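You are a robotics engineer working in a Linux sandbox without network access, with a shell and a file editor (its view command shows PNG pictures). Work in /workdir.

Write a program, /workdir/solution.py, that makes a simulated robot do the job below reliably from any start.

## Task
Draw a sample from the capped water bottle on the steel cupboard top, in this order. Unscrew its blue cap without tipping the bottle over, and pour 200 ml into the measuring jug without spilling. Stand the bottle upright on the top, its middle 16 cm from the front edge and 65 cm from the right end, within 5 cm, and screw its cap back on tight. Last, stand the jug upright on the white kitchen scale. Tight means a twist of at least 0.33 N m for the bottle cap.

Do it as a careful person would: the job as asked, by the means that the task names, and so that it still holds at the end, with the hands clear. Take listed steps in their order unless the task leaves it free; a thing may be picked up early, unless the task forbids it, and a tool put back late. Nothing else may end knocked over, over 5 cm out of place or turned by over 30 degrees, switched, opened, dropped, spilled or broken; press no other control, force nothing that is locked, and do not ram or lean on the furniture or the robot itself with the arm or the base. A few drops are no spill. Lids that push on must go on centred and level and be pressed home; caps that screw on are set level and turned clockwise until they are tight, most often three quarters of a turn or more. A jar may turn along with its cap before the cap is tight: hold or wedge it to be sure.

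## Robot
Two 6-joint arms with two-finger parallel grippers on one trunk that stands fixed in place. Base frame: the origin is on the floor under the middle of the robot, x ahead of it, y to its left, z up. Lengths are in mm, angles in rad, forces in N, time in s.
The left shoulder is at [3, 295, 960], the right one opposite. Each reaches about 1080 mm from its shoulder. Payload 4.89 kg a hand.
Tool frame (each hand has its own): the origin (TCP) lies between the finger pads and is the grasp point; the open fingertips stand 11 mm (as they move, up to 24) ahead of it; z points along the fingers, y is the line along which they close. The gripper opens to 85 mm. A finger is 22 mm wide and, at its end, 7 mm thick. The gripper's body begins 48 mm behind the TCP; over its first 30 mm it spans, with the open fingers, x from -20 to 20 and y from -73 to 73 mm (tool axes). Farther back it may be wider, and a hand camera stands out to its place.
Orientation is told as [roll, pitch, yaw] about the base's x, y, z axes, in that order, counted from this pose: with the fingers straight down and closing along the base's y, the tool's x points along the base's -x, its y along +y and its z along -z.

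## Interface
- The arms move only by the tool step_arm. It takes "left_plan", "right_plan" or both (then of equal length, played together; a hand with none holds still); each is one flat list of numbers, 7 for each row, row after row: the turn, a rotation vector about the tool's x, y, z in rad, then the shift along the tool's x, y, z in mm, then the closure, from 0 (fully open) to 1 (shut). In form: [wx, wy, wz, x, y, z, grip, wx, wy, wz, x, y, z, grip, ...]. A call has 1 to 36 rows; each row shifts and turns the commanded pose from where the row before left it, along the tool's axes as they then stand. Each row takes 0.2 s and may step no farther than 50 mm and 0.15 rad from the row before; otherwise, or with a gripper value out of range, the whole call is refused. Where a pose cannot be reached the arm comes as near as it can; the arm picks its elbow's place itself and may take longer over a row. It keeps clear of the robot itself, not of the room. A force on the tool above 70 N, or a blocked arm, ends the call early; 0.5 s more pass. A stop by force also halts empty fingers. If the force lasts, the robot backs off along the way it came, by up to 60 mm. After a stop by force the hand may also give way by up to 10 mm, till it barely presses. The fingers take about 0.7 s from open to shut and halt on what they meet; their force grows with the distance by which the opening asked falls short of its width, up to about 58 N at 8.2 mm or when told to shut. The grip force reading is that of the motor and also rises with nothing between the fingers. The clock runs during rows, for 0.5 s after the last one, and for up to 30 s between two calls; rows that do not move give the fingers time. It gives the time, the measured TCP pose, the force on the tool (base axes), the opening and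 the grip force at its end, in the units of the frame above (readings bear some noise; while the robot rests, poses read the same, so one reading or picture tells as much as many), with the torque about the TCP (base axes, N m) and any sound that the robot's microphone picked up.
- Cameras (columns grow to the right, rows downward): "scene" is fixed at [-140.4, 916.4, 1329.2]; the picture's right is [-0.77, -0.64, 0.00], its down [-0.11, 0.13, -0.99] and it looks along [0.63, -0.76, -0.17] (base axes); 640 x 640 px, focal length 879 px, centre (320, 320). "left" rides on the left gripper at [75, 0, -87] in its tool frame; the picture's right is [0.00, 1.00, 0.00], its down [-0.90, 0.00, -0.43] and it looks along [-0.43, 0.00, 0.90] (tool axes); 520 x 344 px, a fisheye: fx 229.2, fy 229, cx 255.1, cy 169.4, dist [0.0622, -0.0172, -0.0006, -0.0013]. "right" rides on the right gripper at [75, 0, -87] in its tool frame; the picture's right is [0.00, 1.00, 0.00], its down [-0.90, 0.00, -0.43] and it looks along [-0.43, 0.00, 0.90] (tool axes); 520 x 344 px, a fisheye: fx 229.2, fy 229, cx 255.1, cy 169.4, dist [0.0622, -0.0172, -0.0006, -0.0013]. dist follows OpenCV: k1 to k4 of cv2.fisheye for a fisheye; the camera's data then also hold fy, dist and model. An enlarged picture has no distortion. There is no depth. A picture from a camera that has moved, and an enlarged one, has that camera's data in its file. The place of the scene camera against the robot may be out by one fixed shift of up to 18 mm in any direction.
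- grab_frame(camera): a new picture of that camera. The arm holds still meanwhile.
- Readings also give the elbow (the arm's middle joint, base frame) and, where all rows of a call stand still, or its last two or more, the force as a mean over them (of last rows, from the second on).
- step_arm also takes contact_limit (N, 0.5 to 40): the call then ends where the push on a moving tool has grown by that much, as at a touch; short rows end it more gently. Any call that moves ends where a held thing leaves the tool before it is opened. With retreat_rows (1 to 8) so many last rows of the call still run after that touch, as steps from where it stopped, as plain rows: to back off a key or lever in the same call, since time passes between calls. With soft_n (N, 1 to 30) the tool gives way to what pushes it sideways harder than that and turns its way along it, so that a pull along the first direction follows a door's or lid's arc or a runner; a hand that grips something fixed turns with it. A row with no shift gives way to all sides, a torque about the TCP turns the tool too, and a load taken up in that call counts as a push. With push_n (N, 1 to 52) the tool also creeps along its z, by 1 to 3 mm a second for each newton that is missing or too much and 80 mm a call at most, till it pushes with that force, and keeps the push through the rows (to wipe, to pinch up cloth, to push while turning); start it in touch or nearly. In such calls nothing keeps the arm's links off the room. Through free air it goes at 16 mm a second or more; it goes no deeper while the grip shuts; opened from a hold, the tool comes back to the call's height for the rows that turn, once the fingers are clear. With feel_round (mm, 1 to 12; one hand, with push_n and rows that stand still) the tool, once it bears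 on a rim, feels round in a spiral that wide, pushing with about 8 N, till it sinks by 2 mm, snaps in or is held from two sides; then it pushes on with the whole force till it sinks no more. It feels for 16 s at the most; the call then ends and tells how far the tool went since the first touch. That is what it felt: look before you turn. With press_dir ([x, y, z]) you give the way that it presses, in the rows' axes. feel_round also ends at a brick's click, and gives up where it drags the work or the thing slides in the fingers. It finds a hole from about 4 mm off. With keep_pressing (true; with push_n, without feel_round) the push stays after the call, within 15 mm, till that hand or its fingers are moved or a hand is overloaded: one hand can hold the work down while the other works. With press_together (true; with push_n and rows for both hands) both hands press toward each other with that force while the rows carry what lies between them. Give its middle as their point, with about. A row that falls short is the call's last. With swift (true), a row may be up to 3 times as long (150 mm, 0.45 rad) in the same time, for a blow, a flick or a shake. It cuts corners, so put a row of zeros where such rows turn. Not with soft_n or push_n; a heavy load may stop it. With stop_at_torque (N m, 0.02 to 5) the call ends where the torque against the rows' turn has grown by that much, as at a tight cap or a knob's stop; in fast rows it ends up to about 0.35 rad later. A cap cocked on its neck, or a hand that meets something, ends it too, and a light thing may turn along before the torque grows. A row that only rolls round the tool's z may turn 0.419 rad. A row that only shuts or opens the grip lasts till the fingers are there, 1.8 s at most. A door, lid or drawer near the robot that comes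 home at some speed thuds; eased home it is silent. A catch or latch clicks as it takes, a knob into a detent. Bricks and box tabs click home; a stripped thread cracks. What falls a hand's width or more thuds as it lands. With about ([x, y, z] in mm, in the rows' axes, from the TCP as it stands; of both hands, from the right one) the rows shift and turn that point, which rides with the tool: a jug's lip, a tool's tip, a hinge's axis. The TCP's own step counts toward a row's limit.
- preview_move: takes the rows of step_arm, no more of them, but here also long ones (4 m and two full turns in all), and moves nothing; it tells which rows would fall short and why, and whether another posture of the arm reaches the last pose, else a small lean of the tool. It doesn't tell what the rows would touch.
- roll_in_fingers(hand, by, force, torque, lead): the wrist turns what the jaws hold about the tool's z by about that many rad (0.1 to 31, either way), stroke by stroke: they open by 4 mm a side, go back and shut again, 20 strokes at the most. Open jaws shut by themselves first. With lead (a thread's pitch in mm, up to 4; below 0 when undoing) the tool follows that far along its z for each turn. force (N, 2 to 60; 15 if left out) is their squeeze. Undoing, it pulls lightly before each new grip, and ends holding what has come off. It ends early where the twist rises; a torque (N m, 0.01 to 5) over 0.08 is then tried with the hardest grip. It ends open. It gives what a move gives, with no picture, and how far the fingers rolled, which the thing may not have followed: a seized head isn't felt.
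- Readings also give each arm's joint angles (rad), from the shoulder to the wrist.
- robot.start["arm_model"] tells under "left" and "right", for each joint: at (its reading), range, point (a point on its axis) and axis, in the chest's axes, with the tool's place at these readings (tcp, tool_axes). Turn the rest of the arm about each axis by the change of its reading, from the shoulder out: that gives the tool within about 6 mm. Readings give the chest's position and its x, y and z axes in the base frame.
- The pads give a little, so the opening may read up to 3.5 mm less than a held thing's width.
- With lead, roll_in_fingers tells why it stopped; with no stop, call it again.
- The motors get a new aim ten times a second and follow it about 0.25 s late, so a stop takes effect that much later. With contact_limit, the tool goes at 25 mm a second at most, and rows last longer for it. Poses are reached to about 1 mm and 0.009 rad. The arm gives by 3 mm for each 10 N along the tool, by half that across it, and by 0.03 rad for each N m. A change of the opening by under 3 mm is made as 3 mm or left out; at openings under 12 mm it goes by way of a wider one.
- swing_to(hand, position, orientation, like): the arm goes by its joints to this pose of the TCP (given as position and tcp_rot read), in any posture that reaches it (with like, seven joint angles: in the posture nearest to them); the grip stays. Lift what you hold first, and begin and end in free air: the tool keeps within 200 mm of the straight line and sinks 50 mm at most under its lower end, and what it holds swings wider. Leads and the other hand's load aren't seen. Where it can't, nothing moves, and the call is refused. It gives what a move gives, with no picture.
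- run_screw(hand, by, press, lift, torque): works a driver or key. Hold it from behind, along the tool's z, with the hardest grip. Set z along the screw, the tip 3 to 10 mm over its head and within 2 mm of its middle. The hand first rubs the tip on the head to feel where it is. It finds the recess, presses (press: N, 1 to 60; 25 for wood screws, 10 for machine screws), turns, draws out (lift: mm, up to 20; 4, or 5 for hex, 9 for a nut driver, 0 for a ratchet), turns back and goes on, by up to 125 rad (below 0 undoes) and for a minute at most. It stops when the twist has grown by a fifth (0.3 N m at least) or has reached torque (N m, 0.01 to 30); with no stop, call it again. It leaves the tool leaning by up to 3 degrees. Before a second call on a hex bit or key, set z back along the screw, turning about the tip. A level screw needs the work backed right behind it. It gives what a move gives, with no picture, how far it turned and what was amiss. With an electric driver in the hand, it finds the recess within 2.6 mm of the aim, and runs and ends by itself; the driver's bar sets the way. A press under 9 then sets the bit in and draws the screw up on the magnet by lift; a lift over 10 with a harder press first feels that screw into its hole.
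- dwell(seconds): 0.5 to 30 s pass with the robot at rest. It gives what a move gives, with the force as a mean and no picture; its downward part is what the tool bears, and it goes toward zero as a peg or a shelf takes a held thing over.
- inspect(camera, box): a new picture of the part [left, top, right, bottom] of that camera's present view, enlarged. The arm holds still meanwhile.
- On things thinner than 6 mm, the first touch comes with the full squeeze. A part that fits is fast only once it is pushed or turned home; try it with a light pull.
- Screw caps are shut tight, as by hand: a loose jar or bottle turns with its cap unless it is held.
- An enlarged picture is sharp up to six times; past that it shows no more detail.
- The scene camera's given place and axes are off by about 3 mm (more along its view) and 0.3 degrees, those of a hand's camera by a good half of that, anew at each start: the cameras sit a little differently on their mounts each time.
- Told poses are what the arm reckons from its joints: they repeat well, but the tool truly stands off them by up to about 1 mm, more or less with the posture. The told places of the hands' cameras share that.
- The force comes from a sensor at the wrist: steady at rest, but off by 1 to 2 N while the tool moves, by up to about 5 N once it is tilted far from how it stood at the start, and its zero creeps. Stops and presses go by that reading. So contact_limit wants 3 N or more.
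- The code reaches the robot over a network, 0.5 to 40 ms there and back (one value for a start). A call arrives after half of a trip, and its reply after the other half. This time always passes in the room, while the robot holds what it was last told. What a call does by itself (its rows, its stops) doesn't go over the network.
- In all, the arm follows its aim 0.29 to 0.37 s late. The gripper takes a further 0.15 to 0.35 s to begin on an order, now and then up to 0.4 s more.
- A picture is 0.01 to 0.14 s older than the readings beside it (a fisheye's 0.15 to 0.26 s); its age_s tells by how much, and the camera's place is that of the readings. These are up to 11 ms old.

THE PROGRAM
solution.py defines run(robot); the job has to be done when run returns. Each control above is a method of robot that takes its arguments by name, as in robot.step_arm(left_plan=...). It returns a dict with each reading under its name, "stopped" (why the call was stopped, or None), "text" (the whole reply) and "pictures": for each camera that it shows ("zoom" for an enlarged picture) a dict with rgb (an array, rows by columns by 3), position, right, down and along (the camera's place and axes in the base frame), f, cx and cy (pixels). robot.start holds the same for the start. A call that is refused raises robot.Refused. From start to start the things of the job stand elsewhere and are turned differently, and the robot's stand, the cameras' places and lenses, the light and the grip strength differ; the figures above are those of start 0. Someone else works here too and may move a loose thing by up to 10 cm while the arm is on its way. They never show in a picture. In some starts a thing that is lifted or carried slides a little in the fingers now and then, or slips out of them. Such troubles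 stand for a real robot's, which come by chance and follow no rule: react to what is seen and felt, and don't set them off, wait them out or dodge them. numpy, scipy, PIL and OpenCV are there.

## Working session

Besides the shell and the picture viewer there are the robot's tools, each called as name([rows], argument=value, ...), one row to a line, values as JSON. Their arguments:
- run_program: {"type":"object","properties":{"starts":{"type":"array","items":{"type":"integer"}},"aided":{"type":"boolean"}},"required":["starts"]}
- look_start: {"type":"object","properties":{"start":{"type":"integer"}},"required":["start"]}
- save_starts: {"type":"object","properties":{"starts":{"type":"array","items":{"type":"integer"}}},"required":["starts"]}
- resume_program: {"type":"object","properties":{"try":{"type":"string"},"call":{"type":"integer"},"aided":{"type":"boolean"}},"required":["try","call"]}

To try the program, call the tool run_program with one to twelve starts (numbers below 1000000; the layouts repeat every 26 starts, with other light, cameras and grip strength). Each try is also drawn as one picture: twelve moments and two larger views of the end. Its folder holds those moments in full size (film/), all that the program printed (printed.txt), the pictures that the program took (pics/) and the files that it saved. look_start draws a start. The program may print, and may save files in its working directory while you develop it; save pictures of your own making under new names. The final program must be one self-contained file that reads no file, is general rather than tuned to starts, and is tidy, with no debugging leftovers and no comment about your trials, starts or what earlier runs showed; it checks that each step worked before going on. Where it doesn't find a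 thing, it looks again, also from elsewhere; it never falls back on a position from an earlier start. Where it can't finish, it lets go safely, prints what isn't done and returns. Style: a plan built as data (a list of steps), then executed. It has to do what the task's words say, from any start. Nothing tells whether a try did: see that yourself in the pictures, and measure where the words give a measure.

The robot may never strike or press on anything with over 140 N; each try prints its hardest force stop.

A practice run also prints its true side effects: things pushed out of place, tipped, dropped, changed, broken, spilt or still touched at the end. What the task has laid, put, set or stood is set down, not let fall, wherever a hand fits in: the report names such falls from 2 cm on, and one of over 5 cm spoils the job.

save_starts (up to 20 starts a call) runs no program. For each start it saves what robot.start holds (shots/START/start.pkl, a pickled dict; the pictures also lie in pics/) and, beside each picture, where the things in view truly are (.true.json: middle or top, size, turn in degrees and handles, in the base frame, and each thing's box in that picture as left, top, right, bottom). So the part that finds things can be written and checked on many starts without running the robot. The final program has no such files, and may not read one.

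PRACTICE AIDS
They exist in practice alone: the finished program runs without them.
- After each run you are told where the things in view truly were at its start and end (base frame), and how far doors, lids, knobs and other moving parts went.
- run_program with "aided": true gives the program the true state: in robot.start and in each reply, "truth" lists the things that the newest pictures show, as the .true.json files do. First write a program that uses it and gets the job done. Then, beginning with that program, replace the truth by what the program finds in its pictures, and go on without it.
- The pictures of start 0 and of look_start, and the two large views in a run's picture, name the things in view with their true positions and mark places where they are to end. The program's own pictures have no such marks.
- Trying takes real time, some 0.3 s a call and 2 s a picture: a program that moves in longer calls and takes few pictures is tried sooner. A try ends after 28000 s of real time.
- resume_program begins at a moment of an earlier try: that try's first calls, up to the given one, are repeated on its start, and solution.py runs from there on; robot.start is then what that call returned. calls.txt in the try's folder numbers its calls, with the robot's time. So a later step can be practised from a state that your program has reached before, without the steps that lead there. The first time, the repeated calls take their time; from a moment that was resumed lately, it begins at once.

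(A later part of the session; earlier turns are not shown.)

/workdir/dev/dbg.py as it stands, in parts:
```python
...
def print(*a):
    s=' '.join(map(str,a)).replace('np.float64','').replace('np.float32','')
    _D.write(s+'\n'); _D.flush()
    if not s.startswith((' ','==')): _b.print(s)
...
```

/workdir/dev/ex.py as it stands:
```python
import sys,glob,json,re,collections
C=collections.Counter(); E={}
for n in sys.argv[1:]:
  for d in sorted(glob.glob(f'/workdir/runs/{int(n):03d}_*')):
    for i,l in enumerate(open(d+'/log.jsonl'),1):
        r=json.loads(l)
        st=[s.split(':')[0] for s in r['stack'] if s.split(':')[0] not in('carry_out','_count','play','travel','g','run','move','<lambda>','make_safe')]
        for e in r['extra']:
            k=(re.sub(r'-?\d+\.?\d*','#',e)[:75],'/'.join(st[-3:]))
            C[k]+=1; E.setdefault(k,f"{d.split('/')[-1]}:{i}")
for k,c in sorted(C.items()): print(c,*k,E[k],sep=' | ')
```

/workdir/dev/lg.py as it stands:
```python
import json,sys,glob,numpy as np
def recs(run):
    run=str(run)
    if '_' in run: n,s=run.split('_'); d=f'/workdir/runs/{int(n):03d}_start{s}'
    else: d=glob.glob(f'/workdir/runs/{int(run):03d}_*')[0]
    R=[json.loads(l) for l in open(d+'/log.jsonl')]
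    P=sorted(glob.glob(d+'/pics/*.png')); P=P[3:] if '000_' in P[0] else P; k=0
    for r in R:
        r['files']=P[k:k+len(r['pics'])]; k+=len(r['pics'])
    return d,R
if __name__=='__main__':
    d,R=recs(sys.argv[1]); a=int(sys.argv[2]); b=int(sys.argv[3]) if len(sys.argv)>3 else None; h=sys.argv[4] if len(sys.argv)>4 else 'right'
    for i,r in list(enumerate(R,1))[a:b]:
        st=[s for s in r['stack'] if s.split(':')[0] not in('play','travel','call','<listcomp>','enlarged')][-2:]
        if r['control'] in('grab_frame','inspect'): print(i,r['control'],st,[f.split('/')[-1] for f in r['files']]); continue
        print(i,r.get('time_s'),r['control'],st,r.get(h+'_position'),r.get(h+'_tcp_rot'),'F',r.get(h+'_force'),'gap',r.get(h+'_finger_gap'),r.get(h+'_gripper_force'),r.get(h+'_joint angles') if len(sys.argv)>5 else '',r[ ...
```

run_program(starts=[16,42,52,54,55,56,58,59,60,62,64,65])

```text
start 16: the program ran to its end; ended at 444 s after 198 calls; force stops 0; side effects: none; picture: runs/034_start16/film.png
truly, at the start (base frame, mm): capped water bottle middle [765.0, -88.0, 1017.0], turned -141.0 degrees; measuring jug middle [1016.0, -9.0, 972.0], turned 76.0 degrees; packing cupboard top top [842.0, -100.0, 900.0], turned -90.0 degrees; kitchen scale pan top [665.0, 194.0, 918.0], turned 180.0 degrees
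truly, at the end (base frame, mm): capped water bottle middle [700.0, -149.0, 1017.0], turned -139.0 degrees; measuring jug middle [671.0, 193.0, 990.0], turned 109.0 degrees; packing cupboard top top [842.0, -100.0, 900.0], turned -90.0 degrees; kitchen scale pan top [665.0, 194.0, 918.0], turned 180.0 degrees; kitchen scale tare button middle [610.0, 298.0, 919.0], slid to -0.0 (shut 0.0, open 2.0); kitchen scale middle [665.0, 212.0, 909.0], turned 180.0 degrees; bottle cap middle [700.0, -149.0, 1130.0], turned -145.0 degrees; sponge middle [688.0, 500.0, 916.0]
truly, parts that move: kitchen scale tare button slides from 0 (shut) to 2 (open) mm: -0 at the start, -0 to -0 on the way, -0 at the end
The jug holds 207 ml.
The cap bears 0.63 N m.
Trouble while trying to take hold of the jug: a finger has met the jug's rim.
The job is done.

start 42: the program ran to its end; ended at 454 s after 198 calls; force stops 0; side effects: none; picture: runs/034_start42/film.png
truly, at the start (base frame, mm): capped water bottle middle [765.0, -88.0, 1017.0], turned -141.0 degrees; measuring jug middle [1016.0, -9.0, 972.0], turned 76.0 degrees; packing cupboard top top [842.0, -100.0, 900.0], turned -90.0 degrees; kitchen scale pan top [665.0, 194.0, 918.0], turned 180.0 degrees
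truly, at the end (base frame, mm): capped water bottle middle [704.0, -147.0, 1017.0], turned -139.0 degrees; measuring jug middle [1017.0, -10.0, 972.0], turned 76.0 degrees; packing cupboard top top [842.0, -100.0, 900.0], turned -90.0 degrees; kitchen scale pan top [665.0, 194.0, 918.0], turned 180.0 degrees; kitchen scale tare button middle [610.0, 298.0, 919.0], slid to -0.0 (shut 0.0, open 2.0); kitchen scale middle [665.0, 212.0, 909.0], turned 180.0 degrees; bottle cap middle [704.0, -147.0, 1130.0], turned -144.0 degrees; sponge middle [688.0, 500.0, 916.0]
truly, parts that move: kitchen scale tare button slides from 0 (shut) to 2 (open) mm: -0 at the start, -0 to -0 on the way, -0 at the end
The jug holds 196 ml.
The cap bears 0.63 N m.
Trouble while trying to take hold of the jug: a finger has met the jug's rim.
Trouble while trying to take hold of the jug: a finger has met the jug's rim.
Trouble while trying to take hold of the jug: a finger has met the jug's rim.
Not done: take hold of the jug; stand the jug on the scale; clear the hands.

start 52: the program ran to its end; ended at 427 s after 183 calls; force stops 0; side effects: none; picture: runs/034_start52/film.png
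truly, at the start (base frame, mm): capped water bottle middle [752.0, -81.0, 1017.0], turned -72.0 degrees; measuring jug middle [996.0, 27.0, 972.0], turned -178.0 degrees; packing cupboard top top [842.0, -100.0, 900.0], turned -90.0 degrees; kitchen scale pan top [665.0, 194.0, 918.0], turned 180.0 degrees; bottle cap middle [752.0, -81.0, 1130.0], turned -72.0 degrees; kitchen scale tare button middle [610.0, 298.0, 919.0], slid to -0.0 (shut 0.0, open 2.0)
truly, at the end (base frame, mm): capped water bottle middle [710.0, -155.0, 1017.0], turned -73.0 degrees; measuring jug middle [652.0, 201.0, 990.0], turned 178.0 degrees; packing cupboard top top [842.0, -100.0, 900.0], turned -90.0 degrees; kitchen scale pan top [665.0, 194.0, 918.0], turned 180.0 degrees; kitchen scale tare button middle [610.0, 298.0, 919.0], slid to -0.0 (shut 0.0, open 2.0); kitchen scale middle [665.0, 212.0, 909.0], turned 180.0 degrees; bottle cap middle [710.0, -155.0, 1130.0], turned -78.0 degrees; sponge middle [688.0, 500.0, 916.0]
truly, parts that move: kitchen scale tare button slides from 0 (shut) to 2 (open) mm: -0 at the start, -0 to -0 on the way, -0 at the end; descaler spray trigger turns from 0 (shut) to 20 (open) degrees: -0 at the start, -0 to -0 on the way, -0 at the end
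The jug holds 206 ml.
The cap bears 0.60 N m.
The job is done.

start 54: the program ran to its end; ended at 403 s after 166 calls; force stops 0; side effects: none; picture: runs/034_start54/film.png
truly, at the start (base frame, mm): capped water bottle middle [685.0, -37.0, 1017.0], turned 52.0 degrees; measuring jug middle [860.0, 20.0, 972.0], turned 18.0 degrees; packing cupboard top top [842.0, -50.0, 900.0], turned -90.0 degrees; kitchen scale pan top [665.0, 244.0, 918.0], turned 180.0 degrees; bottle cap middle [685.0, -37.0, 1130.0], turned 52.0 degrees
truly, at the end (base frame, mm): capped water bottle middle [707.0, -104.0, 1017.0], turned 41.0 degrees; measuring jug middle [680.0, 247.0, 990.0], turned 26.0 degrees; packing cupboard top top [842.0, -50.0, 900.0], turned -90.0 degrees; kitchen scale pan top [665.0, 244.0, 918.0], turned 180.0 degrees; kitchen scale middle [665.0, 262.0, 909.0], turned 180.0 degrees; kitchen scale tare button middle [610.0, 348.0, 919.0], slid to -0.0 (shut 0.0, open 2.0); bottle cap middle [707.0, -104.0, 1130.0], turned 40.0 degrees
truly, parts that move: kitchen scale tare button slides from 0 (shut) to 2 (open) mm: -0 at the start, -0 to -0 on the way, -0 at the end
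The jug holds 202 ml.
The cap bears 0.74 N m.
The job is done.

start 55: the program ran to its end; ended at 416 s after 188 calls; force stops 0; side effects: none; picture: runs/034_start55/film.png
truly, at the start (base frame, mm): capped water bottle middle [713.0, -94.0, 1017.0], turned 28.0 degrees; measuring jug middle [894.0, 23.0, 972.0], turned 99.0 degrees; kitchen scale pan top [665.0, 194.0, 918.0], turned -180.0 degrees; kitchen scale tare button middle [610.0, 298.0, 919.0], slid to -0.0 (shut 0.0, open 2.0); bottle cap middle [713.0, -94.0, 1130.0], turned 28.0 degrees; kitchen scale middle [665.0, 212.0, 909.0], turned -180.0 degrees
truly, at the end (base frame, mm): capped water bottle middle [705.0, -148.0, 1017.0], turned 42.0 degrees; measuring jug middle [662.0, 205.0, 990.0], turned 128.0 degrees; packing cupboard top top [842.0, -100.0, 900.0], turned -90.0 degrees; kitchen scale pan top [665.0, 194.0, 918.0], turned 180.0 degrees; kitchen scale tare button middle [610.0, 298.0, 919.0], slid to -0.0 (shut 0.0, open 2.0); kitchen scale middle [665.0, 212.0, 909.0], turned 180.0 degrees; bottle cap middle [705.0, -148.0, 1130.0], turned 26.0 degrees; sponge middle [688.0, 500.0, 916.0]
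truly, parts that move: kitchen scale tare button slides from 0 (shut) to 2 (open) mm: -0 at the start, -0 to -0 on the way, -0 at the end; descaler spray trigger turns from 0 (shut) to 20 (open) degrees: -0 at the start, -0 to -0 on the way, -0 at the end
The jug holds 207 ml.
The cap bears 0.61 N m.
The job is done.

start 56: the program ran to its end; ended at 419 s after 184 calls; force stops 0; side effects: none; picture: runs/034_start56/film.png
truly, at the start (base frame, mm): capped water bottle middle [696.0, -94.0, 1017.0], turned 64.0 degrees; measuring jug middle [861.0, -14.0, 972.0], turned -14.0 degrees; packing cupboard top top [842.0, -100.0, 900.0], turned -90.0 degrees; kitchen scale pan top [665.0, 194.0, 918.0], turned -180.0 degrees; bottle cap middle [696.0, -94.0, 1130.0], turned 64.0 degrees; kitchen scale tare button middle [610.0, 298.0, 919.0], slid to -0.0 (shut 0.0, open 2.0); kitchen scale middle [665.0, 212.0, 909.0], turned -180.0 degrees
truly, at the end (base frame, mm): capped water bottle middle [707.0, -148.0, 1017.0], turned 77.0 degrees; measuring jug middle [685.0, 197.0, 990.0], turned -6.0 degrees; packing cupboard top top [842.0, -100.0, 900.0], turned -90.0 degrees; kitchen scale pan top [665.0, 194.0, 918.0], turned -180.0 degrees; kitchen scale tare button middle [610.0, 298.0, 919.0], slid to -0.0 (shut 0.0, open 2.0); kitchen scale middle [665.0, 212.0, 909.0], turned -180.0 degrees; bottle cap middle [707.0, -148.0, 1130.0], turned 51.0 degrees; sponge middle [688.0, 500.0, 916.0]
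truly, parts that move: kitchen scale tare button slides from 0 (shut) to 2 (open) mm: -0 at the start, -0 to -0 on the way, -0 at the end; descaler spray trigger turns from 0 (shut) to 20 (open) degrees: -0 at the start, -0 to -0 on the way, -0 at the end
The jug holds 208 ml.
The cap bears 0.73 N m.
The job is done.

start 58: the program ran to its end; ended at 422 s after 171 calls; force stops 0; side effects: none; picture: runs/034_start58/film.png
truly, at the start (base frame, mm): capped water bottle middle [732.0, -70.0, 1017.0], turned 45.0 degrees; measuring jug middle [982.0, 50.0, 972.0], turned 5.0 degrees; packing cupboard top top [842.0, -100.0, 900.0], turned -90.0 degrees; kitchen scale pan top [665.0, 194.0, 918.0], turned 180.0 degrees; bottle cap middle [732.0, -70.0, 1130.0], turned 45.0 degrees
truly, at the end (base frame, mm): capped water bottle middle [708.0, -148.0, 1017.0], turned 37.0 degrees; measuring jug middle [685.0, 202.0, 990.0], turned 14.0 degrees; packing cupboard top top [842.0, -100.0, 900.0], turned -90.0 degrees; kitchen scale pan top [665.0, 194.0, 918.0], turned 180.0 degrees; kitchen scale tare button middle [610.0, 298.0, 919.0], slid to -0.0 (shut 0.0, open 2.0); kitchen scale middle [665.0, 212.0, 909.0], turned 180.0 degrees; bottle cap middle [708.0, -148.0, 1130.0], turned 31.0 degrees; sponge middle [688.0, 500.0, 916.0]
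truly, parts that move: kitchen scale tare button slides from 0 (shut) to 2 (open) mm: -0 at the start, -0 to -0 on the way, -0 at the end; descaler spray trigger turns from 0 (shut) to 20 (open) degrees: -0 at the start, -0 to -0 on the way, -0 at the end
The jug holds 197 ml.
The cap bears 0.57 N m.
The job is done.

start 59: the program ran to its end; ended at 397 s after 164 calls; force stops 0; side effects: none; picture: runs/034_start59/film.png
truly, at the start (base frame, mm): capped water bottle middle [745.0, -124.0, 1017.0], turned 144.0 degrees; measuring jug middle [927.0, -58.0, 972.0], turned 75.0 degrees; packing cupboard top top [842.0, -150.0, 900.0], turned -90.0 degrees; kitchen scale pan top [665.0, 144.0, 918.0], turned -180.0 degrees; kitchen scale tare button middle [610.0, 248.0, 919.0], slid to -0.0 (shut 0.0, open 2.0); kitchen scale middle [665.0, 162.0, 909.0], turned -180.0 degrees; bottle cap middle [745.0, -124.0, 1130.0], turned 144.0 degrees
truly, at the end (base frame, mm): capped water bottle middle [700.0, -203.0, 1017.0], turned 149.0 degrees; measuring jug middle [655.0, 154.0, 990.0], turned 118.0 degrees; packing cupboard top top [842.0, -150.0, 900.0], turned -90.0 degrees; kitchen scale pan top [665.0, 144.0, 918.0], turned 180.0 degrees; kitchen scale tare button middle [610.0, 248.0, 919.0], slid to -0.0 (shut 0.0, open 2.0); kitchen scale middle [665.0, 162.0, 909.0], turned 180.0 degrees; bottle cap middle [700.0, -203.0, 1130.0], turned 137.0 degrees; sponge middle [688.0, 450.0, 916.0]
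truly, parts that move: kitchen scale tare button slides from 0 (shut) to 2 (open) mm: -0 at the start, -0 to -0 on the way, -0 at the end
The jug holds 202 ml.
The cap bears 0.69 N m.
The job is done.

start 60: the program ran to its end; ended at 396 s after 161 calls; force stops 0; side effects: none; picture: runs/034_start60/film.png
truly, at the start (base frame, mm): capped water bottle middle [718.0, -115.0, 1017.0], turned -15.0 degrees; measuring jug middle [886.0, -66.0, 972.0], turned -115.0 degrees; packing cupboard top top [842.0, -150.0, 900.0], turned -90.0 degrees; kitchen scale pan top [665.0, 144.0, 918.0], turned -180.0 degrees; bottle cap middle [718.0, -115.0, 1130.0], turned -15.0 degrees; kitchen scale tare button middle [610.0, 248.0, 919.0], slid to -0.0 (shut 0.0, open 2.0)
truly, at the end (base frame, mm): capped water bottle middle [706.0, -203.0, 1017.0], turned -30.0 degrees; measuring jug middle [672.0, 127.0, 990.0], turned -62.0 degrees; packing cupboard top top [842.0, -150.0, 900.0], turned -90.0 degrees; kitchen scale pan top [665.0, 144.0, 918.0], turned 180.0 degrees; kitchen scale tare button middle [610.0, 248.0, 919.0], slid to -0.0 (shut 0.0, open 2.0); kitchen scale middle [665.0, 162.0, 909.0], turned 180.0 degrees; bottle cap middle [706.0, -203.0, 1130.0], turned -32.0 degrees; sponge middle [688.0, 450.0, 916.0]
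truly, parts that move: kitchen scale tare button slides from 0 (shut) to 2 (open) mm: -0 at the start, -0 to -0 on the way, -0 at the end
The jug holds 201 ml.
The cap bears 0.62 N m.
The job is done.

start 62: the program ran to its end; ended at 403 s after 171 calls; force stops 0; side effects: none; picture: runs/034_start62/film.png
truly, at the start (base frame, mm): capped water bottle middle [700.0, -30.0, 1017.0], turned -180.0 degrees; measuring jug middle [872.0, 24.0, 972.0], turned 23.0 degrees; packing cupboard top top [842.0, -50.0, 900.0], turned -90.0 degrees; kitchen scale pan top [665.0, 244.0, 918.0], turned -180.0 degrees; bottle cap middle [700.0, -30.0, 1130.0], turned -180.0 degrees
truly, at the end (base frame, mm): capped water bottle middle [698.0, -99.0, 1017.0], turned 180.0 degrees; measuring jug middle [690.0, 250.0, 990.0], turned 42.0 degrees; packing cupboard top top [842.0, -50.0, 900.0], turned -90.0 degrees; kitchen scale pan top [665.0, 244.0, 918.0], turned -180.0 degrees; kitchen scale middle [665.0, 262.0, 909.0], turned -180.0 degrees; kitchen scale tare button middle [610.0, 348.0, 919.0], slid to -0.0 (shut 0.0, open 2.0); bottle cap middle [698.0, -99.0, 1130.0], turned 163.0 degrees
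truly, parts that move: kitchen scale tare button slides from 0 (shut) to 2 (open) mm: -0 at the start, -0 to -0 on the way, -0 at the end
The jug holds 198 ml.
The cap bears 0.69 N m.
The job is done.

start 64: the program ran to its end; ended at 410 s after 168 calls; force stops 0; side effects: none; picture: runs/034_start64/film.png
truly, at the start (base frame, mm): capped water bottle middle [739.0, -71.0, 1017.0], turned 140.0 degrees; measuring jug middle [963.0, -11.0, 972.0], turned 17.0 degrees; packing cupboard top top [842.0, -100.0, 900.0], turned -90.0 degrees; kitchen scale pan top [665.0, 194.0, 918.0], turned 180.0 degrees; bottle cap middle [739.0, -71.0, 1130.0], turned 140.0 degrees
truly, at the end (base frame, mm): capped water bottle middle [708.0, -149.0, 1017.0], turned 150.0 degrees; measuring jug middle [684.0, 203.0, 990.0], turned 27.0 degrees; packing cupboard top top [842.0, -100.0, 900.0], turned -90.0 degrees; kitchen scale pan top [665.0, 194.0, 918.0], turned 180.0 degrees; kitchen scale tare button middle [610.0, 298.0, 919.0], slid to -0.0 (shut 0.0, open 2.0); kitchen scale middle [665.0, 212.0, 909.0], turned 180.0 degrees; bottle cap middle [708.0, -149.0, 1130.0], turned 141.0 degrees; sponge middle [688.0, 500.0, 916.0]
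truly, parts that move: kitchen scale tare button slides from 0 (shut) to 2 (open) mm: -0 at the start, -0 to -0 on the way, -0 at the end; descaler spray trigger turns from 0 (shut) to 20 (open) degrees: -0 at the start, -0 to -0 on the way, -0 at the end
The jug holds 200 ml.
The cap bears 0.63 N m.
The job is done.

start 65: the program ran to its end; ended at 402 s after 173 calls; force stops 0; side effects: none; picture: runs/034_start65/film.png
truly, at the start (base frame, mm): capped water bottle middle [748.0, -96.0, 1017.0], turned -165.0 degrees; measuring jug middle [785.0, 70.0, 972.0], turned 180.0 degrees; kitchen scale pan top [665.0, 194.0, 918.0], turned 180.0 degrees; bottle cap middle [748.0, -96.0, 1130.0], turned -165.0 degrees; kitchen scale tare button middle [610.0, 298.0, 919.0], slid to -0.0 (shut 0.0, open 2.0); kitchen scale middle [665.0, 212.0, 909.0], turned 180.0 degrees
truly, at the end (base frame, mm): capped water bottle middle [699.0, -147.0, 1017.0], turned 150.0 degrees; measuring jug middle [652.0, 190.0, 990.0], turned -174.0 degrees; packing cupboard top top [842.0, -100.0, 900.0], turned -90.0 degrees; kitchen scale pan top [665.0, 194.0, 918.0], turned 180.0 degrees; kitchen scale tare button middle [610.0, 298.0, 919.0], slid to -0.0 (shut 0.0, open 2.0); kitchen scale middle [665.0, 212.0, 909.0], turned 180.0 degrees; bottle cap middle [699.0, -147.0, 1130.0], turned 176.0 degrees; sponge middle [688.0, 500.0, 916.0]
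truly, parts that move: kitchen scale tare button slides from 0 (shut) to 2 (open) mm: -0 at the start, -0 to -0 on the way, -0 at the end; descaler spray trigger turns from 0 (shut) to 20 (open) degrees: -0 at the start, -0 to -0 on the way, -0 at the end
The jug holds 210 ml.
The cap bears 0.61 N m.
The job is done.
```

```bash
cd /workdir/dev; python ex.py 34 | grep -v "rolled\|strokes" | cut -c1-220; grep -n -A30 "take hold of the jug 3" ../runs/034_start42/dbg.txt | grep -v BOTTLE | cut -c1-160; python - <<'EOF'
import lg
for run in ('34_42','34_16'):
    d,R=lg.recs(run)
    for i,r in enumerate(R,1):
        if any(s.startswith('take_jug') for s in r['stack']) and (any(s.startswith('feel') for s in r['stack']) or (i<len(R) and any(s.startswith('look_from') for s in R[i]['stack']) and 'left_position' in r)):
            print(run,i,r['stack'][-4:-2],r['left_position'],r['left_tcp_rot'],r['left_force'],r['left_joint angles'],[e[:170] for e in r['extra']])
EOF
```

```text
2 | stopped in row # (left hand): the force on the tool changed by as much as w | bring_bottle_into_reach/move_bottle/feel | 034_start16:40
12 | stopped in row # (left hand): the force on the tool changed by as much as w | stand_bottle/move_bottle/feel | 034_start16:104
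11 | stopped in row # (left hand): the force on the tool changed by as much as w | stand_jug_on_scale/set_jug_down/feel | 034_start16:189
4 | stopped in row # (left hand): the force on the tool changed by as much as w | take_jug/feel | 034_start16:167
2 | stopped in row # (right hand): it sank and bears again, or is held from two | set_cap_on | 034_start54:121
12 | stopped in row # (right hand): the force on the tool changed by as much as  | lay_cap_aside/feel | 034_start16:61
12 | stopped in row # (right hand): the force on the tool changed by as much as  | set_cap_on/feel | 034_start16:135
12 | stopped: it has come off its thread and is still held | unscrew_cap/roll_cap | 034_start16:55
12 | stopped: the twist at the wrist rose to the torque asked for | screw_cap_tight/roll_cap | 034_start16:141
2 | the right tool went since the first touch: [#, #, #] | set_cap_on | 034_start54:121
110:== take hold of the jug 364.6 call 152
111-    find ('SCALE_EDGE', [665.2, 211.6, 900.0], 0, (0.94))
112-    find ('scale', [665.2, 193.6, 900.0])
113-    find ('JUG_RIM', [1015.2, -22.2, 900.0], 73, (0.57))
114-    find ('jug', [1015.2, -22.2, 900.0])
115-    find ('JUG_RIM', [1013.9, -24.0, 900.0], 3, (0.5))
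116-    find ('jug', [1013.9, -24.0, 900.0])
117-    feel ('left', True, [961.7, -41.0, 1040.6])
118-Trouble while trying to take hold of the jug: a finger has met the jug's rim.
119-    find ('SCALE_EDGE', [666.5, 212.3, 900.0], 0, (0.94))
120-    find ('scale', [666.5, 194.3, 900.0])
121-    find ('JUG_RIM', [1016.4, -22.9, 900.0], 75, (0.56))
122-    find ('jug', [1016.4, -22.9, 900.0])
123-    find ('JUG_RIM', [1013.5, -23.8, 900.0], 76, (0.56))
124-    find ('jug', [1013.5, -23.8, 900.0])
125-    feel ('left', True, [962.4, -41.7, 1040.3])
126-Trouble while trying to take hold of the jug: a finger has met the jug's rim.
127-    find ('SCALE_EDGE', [666.1, 212.6, 900.0], 0, (0.94))
128-    find ('scale', [666.1, 194.6, 900.0])
129-    find ('JUG_RIM', [1014.6, -23.4, 900.0], 76, (0.62))
130-    find ('jug', [1014.6, -23.4, 900.0])
131-    find ('JUG_RIM', [1014.5, -22.6, 900.0], 74, (0.55))
132-    find ('jug', [1014.5, -22.6, 900.0])
133-    feel ('left', True, [960.3, -42.6, 1040.5])
134-Trouble while trying to take hold of the jug: a finger has met the jug's rim.
135-Not done: take hold of the jug; stand the jug on the scale; clear the hands.
34_42 153 ['take_jug:1522', 'set_jaws:380'] [600.1, 229.4, 1249.6] [0.0, -0.698, -0.349] [-0.6, 0.4, -0.2] [0.009, -0.178, 0.0, 1.763, 2.253, 1.356, -0.264] []
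34_42 154 ['look_from:1047', 'travel:398'] [600.2, 229.5, 1249.6] [0.0, -0.698, -0.349] [-0.5, 0.0, 0.3] [0.009, -0.178, 0.0, 1.763, 2.253, 1.356, -0.264] []
34_42 156 ['look_from:1047', 'travel:398'] [600.1, 229.6, 1249.6] [0.0, -0.698, -0.349] [-0.6, 0.3, 0.2] [0.009, -0.178, 0.0, 1.763, 2.253, 1.356, -0.264] []
34_42 159 ['move:413', 'travel:398'] [961.3, -41.4, 1081.5] [0.082, -1.084, -1.288] [-2.0, 0.8, 1.3] [0.152, 1.155, 0.0, 0.429, 2.347, 0.702, -0.719] []
34_42 160 ['look_from:1047', 'travel:398'] [961.3, -41.1, 1081.7] [0.084, -1.084, -1.29] [-1.6, 1.2, 1.1] [0.152, 1.155, 0.0, 0.433, 2.349, 0.702, -0.719] []
34_42 162 ['feel:425', 'travel:398'] [961.7, -41.0, 1040.6] [0.085, -1.082, -1.301] [-2.2, 0.8, 2.3] [0.152, 1.173, 0.0, 0.496, 2.423, 0.696, -0.731] ["stopped in row 12 (left hand): the force on the tool changed by as much as was asked; the commanded pose now lies on the row's line, as far along as the tool got"]
34_42 168 ['take_jug:1522', 'set_jaws:380'] [598.9, 227.7, 1250.2] [0.005, -0.702, -0.353] [-0.4, 0.0, -0.3] [0.014, -0.18, 0.0, 1.765, 2.258, 1.361, -0.262] []
34_42 169 ['look_from:1047', 'travel:398'] [598.9, 227.7, 1250.2] [0.005, -0.702, -0.353] [0.1, -0.1, -0.1] [0.014, -0.18, 0.0, 1.765, 2.258, 1.361, -0.262] []
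34_42 171 ['look_from:1047', 'travel:398'] [599.0, 227.6, 1250.2] [0.005, -0.702, -0.353] [-0.1, -0.4, 0.1] [0.014, -0.18, 0.0, 1.765, 2.258, 1.361, -0.262] []
34_42 174 ['move:413', 'travel:398'] [962.6, -41.2, 1080.5] [0.085, -1.077, -1.294] [-1.7, 0.8, 1.1] [0.154, 1.162, 0.0, 0.414, 2.33, 0.705, -0.728] []
34_42 175 ['look_from:1047', 'travel:398'] [962.5, -41.0, 1080.9] [0.085, -1.077, -1.294] [-1.9, 0.7, 0.9] [0.154, 1.162, 0.0, 0.415, 2.334, 0.705, -0.726] []
34_42 177 ['feel:425', 'travel:398'] [962.4, -41.7, 1040.3] [0.087, -1.075, -1.295] [-2.2, 1.0, 2.5] [0.154, 1.173, 0.0, 0.497, 2.423, 0.707, -0.728] ["stopped in row 12 (left hand): the force on the tool changed by as much as was asked; the commanded pose now lies on the row's line, as far along as the tool got"]
34_42 183 ['take_jug:1522', 'set_jaws:380'] [600.8, 231.7, 1248.0] [-0.002, -0.703, -0.353] [0.0, -0.1, 0.2] [0.0, -0.18, 0.0, 1.772, 2.264, 1.346, -0.274] []
34_42 184 ['look_from:1047', 'travel:398'] [600.8, 231.7, 1248.1] [-0.002, -0.703, -0.353] [0.2, -0.5, 0.4] [0.0, -0.18, 0.0, 1.772, 2.264, 1.346, -0.274] []
34_42 186 ['look_from:1047', 'travel:398'] [600.9, 231.7, 1248.1] [0.0, -0.703, -0.353] [0.3, -0.1, 0.0] [0.0, -0.18, 0.0, 1.772, 2.264, 1.346, -0.274] []
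34_42 189 ['move:413', 'travel:398'] [960.3, -43.5, 1081.6] [0.084, -1.08, -1.29] [-1.6, 1.2, 1.2] [0.155, 1.155, 0.0, 0.431, 2.346, 0.703, -0.719] []
34_42 190 ['look_from:1047', 'travel:398'] [960.4, -43.2, 1081.8] [0.084, -1.082, -1.292] [-1.8, 1.0, 1.2] [0.155, 1.154, 0.0, 0.433, 2.347, 0.705, -0.719] []
34_42 192 ['feel:425', 'travel:398'] [960.3, -42.6, 1040.5] [0.086, -1.079, -1.293] [-2.2, 0.9, 2.0] [0.155, 1.166, 0.0, 0.513, 2.438, 0.705, -0.721] ["stopped in row 12 (left hand): the force on the tool changed by as much as was asked; the commanded pose now lies on the row's line, as far along as the tool got"]
34_16 158 ['take_jug:1522', 'set_jaws:380'] [600.0, 229.5, 1249.5] [0.0, -0.7, -0.347] [0.4, 0.1, 0.3] [0.009, -0.18, 0.0, 1.765, 2.257, 1.354, -0.264] []
34_16 159 ['look_from:1047', 'travel:398'] [599.9, 229.4, 1249.5] [0.0, -0.7, -0.347] [-0.4, 0.1, 1.3] [0.009, -0.18, 0.0, 1.765, 2.257, 1.354, -0.264] []
34_16 161 ['look_from:1047', 'travel:398'] [599.8, 229.7, 1249.6] [0.0, -0.7, -0.347] [-1.0, 0.0, 1.0] [0.009, -0.18, 0.0, 1.765, 2.257, 1.354, -0.264] []
34_16 164 ['move:413', 'travel:398'] [958.5, -45.9, 1080.7] [0.08, -1.079, -1.299] [-0.1, -0.9, 0.6] [0.157, 1.155, 0.0, 0.426, 2.334, 0.7, -0.73] []
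34_16 165 ['look_from:1047', 'travel:398'] [958.5, -45.7, 1080.9] [0.08, -1.079, -1.297] [0.2, -1.1, 0.4] [0.157, 1.155, 0.0, 0.428, 2.335, 0.7, -0.728] []
34_16 167 ['feel:425', 'travel:398'] [959.3, -44.7, 1039.0] [0.082, -1.077, -1.29] [-0.9, -1.8, 2.0] [0.157, 1.164, 0.0, 0.517, 2.44, 0.707, -0.721] ["stopped in row 12 (left hand): the force on the tool changed by as much as was asked; the commanded pose now lies on the row's line, as far along as the tool got"]
34_16 173 ['take_jug:1522', 'set_jaws:380'] [600.5, 231.0, 1248.1] [0.004, -0.703, -0.354] [0.5, 0.3, 1.0] [0.003, -0.18, 0.0, 1.772, 2.264, 1.349, -0.272] []
34_16 174 ['look_from:1047', 'travel:398'] [600.5, 231.2, 1248.1] [0.004, -0.703, -0.354] [-0.6, 0.6, 0.9] [0.003, -0.18, 0.0, 1.772, 2.264, 1.349, -0.272] []
34_16 176 ['look_from:1047', 'travel:398'] [600.7, 231.0, 1248.1] [0.004, -0.703, -0.354] [-0.2, 0.5, 0.2] [0.003, -0.18, 0.0, 1.772, 2.264, 1.349, -0.272] []
34_16 179 ['move:413', 'travel:398'] [958.0, -46.2, 1081.5] [0.095, -1.08, -1.307] [-0.3, -1.2, 0.8] [0.159, 1.15, 0.0, 0.442, 2.353, 0.705, -0.724] []
34_16 180 ['look_from:1047', 'travel:398'] [958.1, -46.0, 1081.7] [0.096, -1.082, -1.307] [-0.1, -1.1, 1.1] [0.159, 1.148, 0.0, 0.442, 2.354, 0.705, -0.724] []
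34_16 182 ['feel:425', 'travel:398'] [958.5, -45.9, 1038.8] [0.103, -1.077, -1.314] [0.7, -1.7, 5.4] [0.159, 1.166, 0.0, 0.517, 2.443, 0.707, -0.73] []
```

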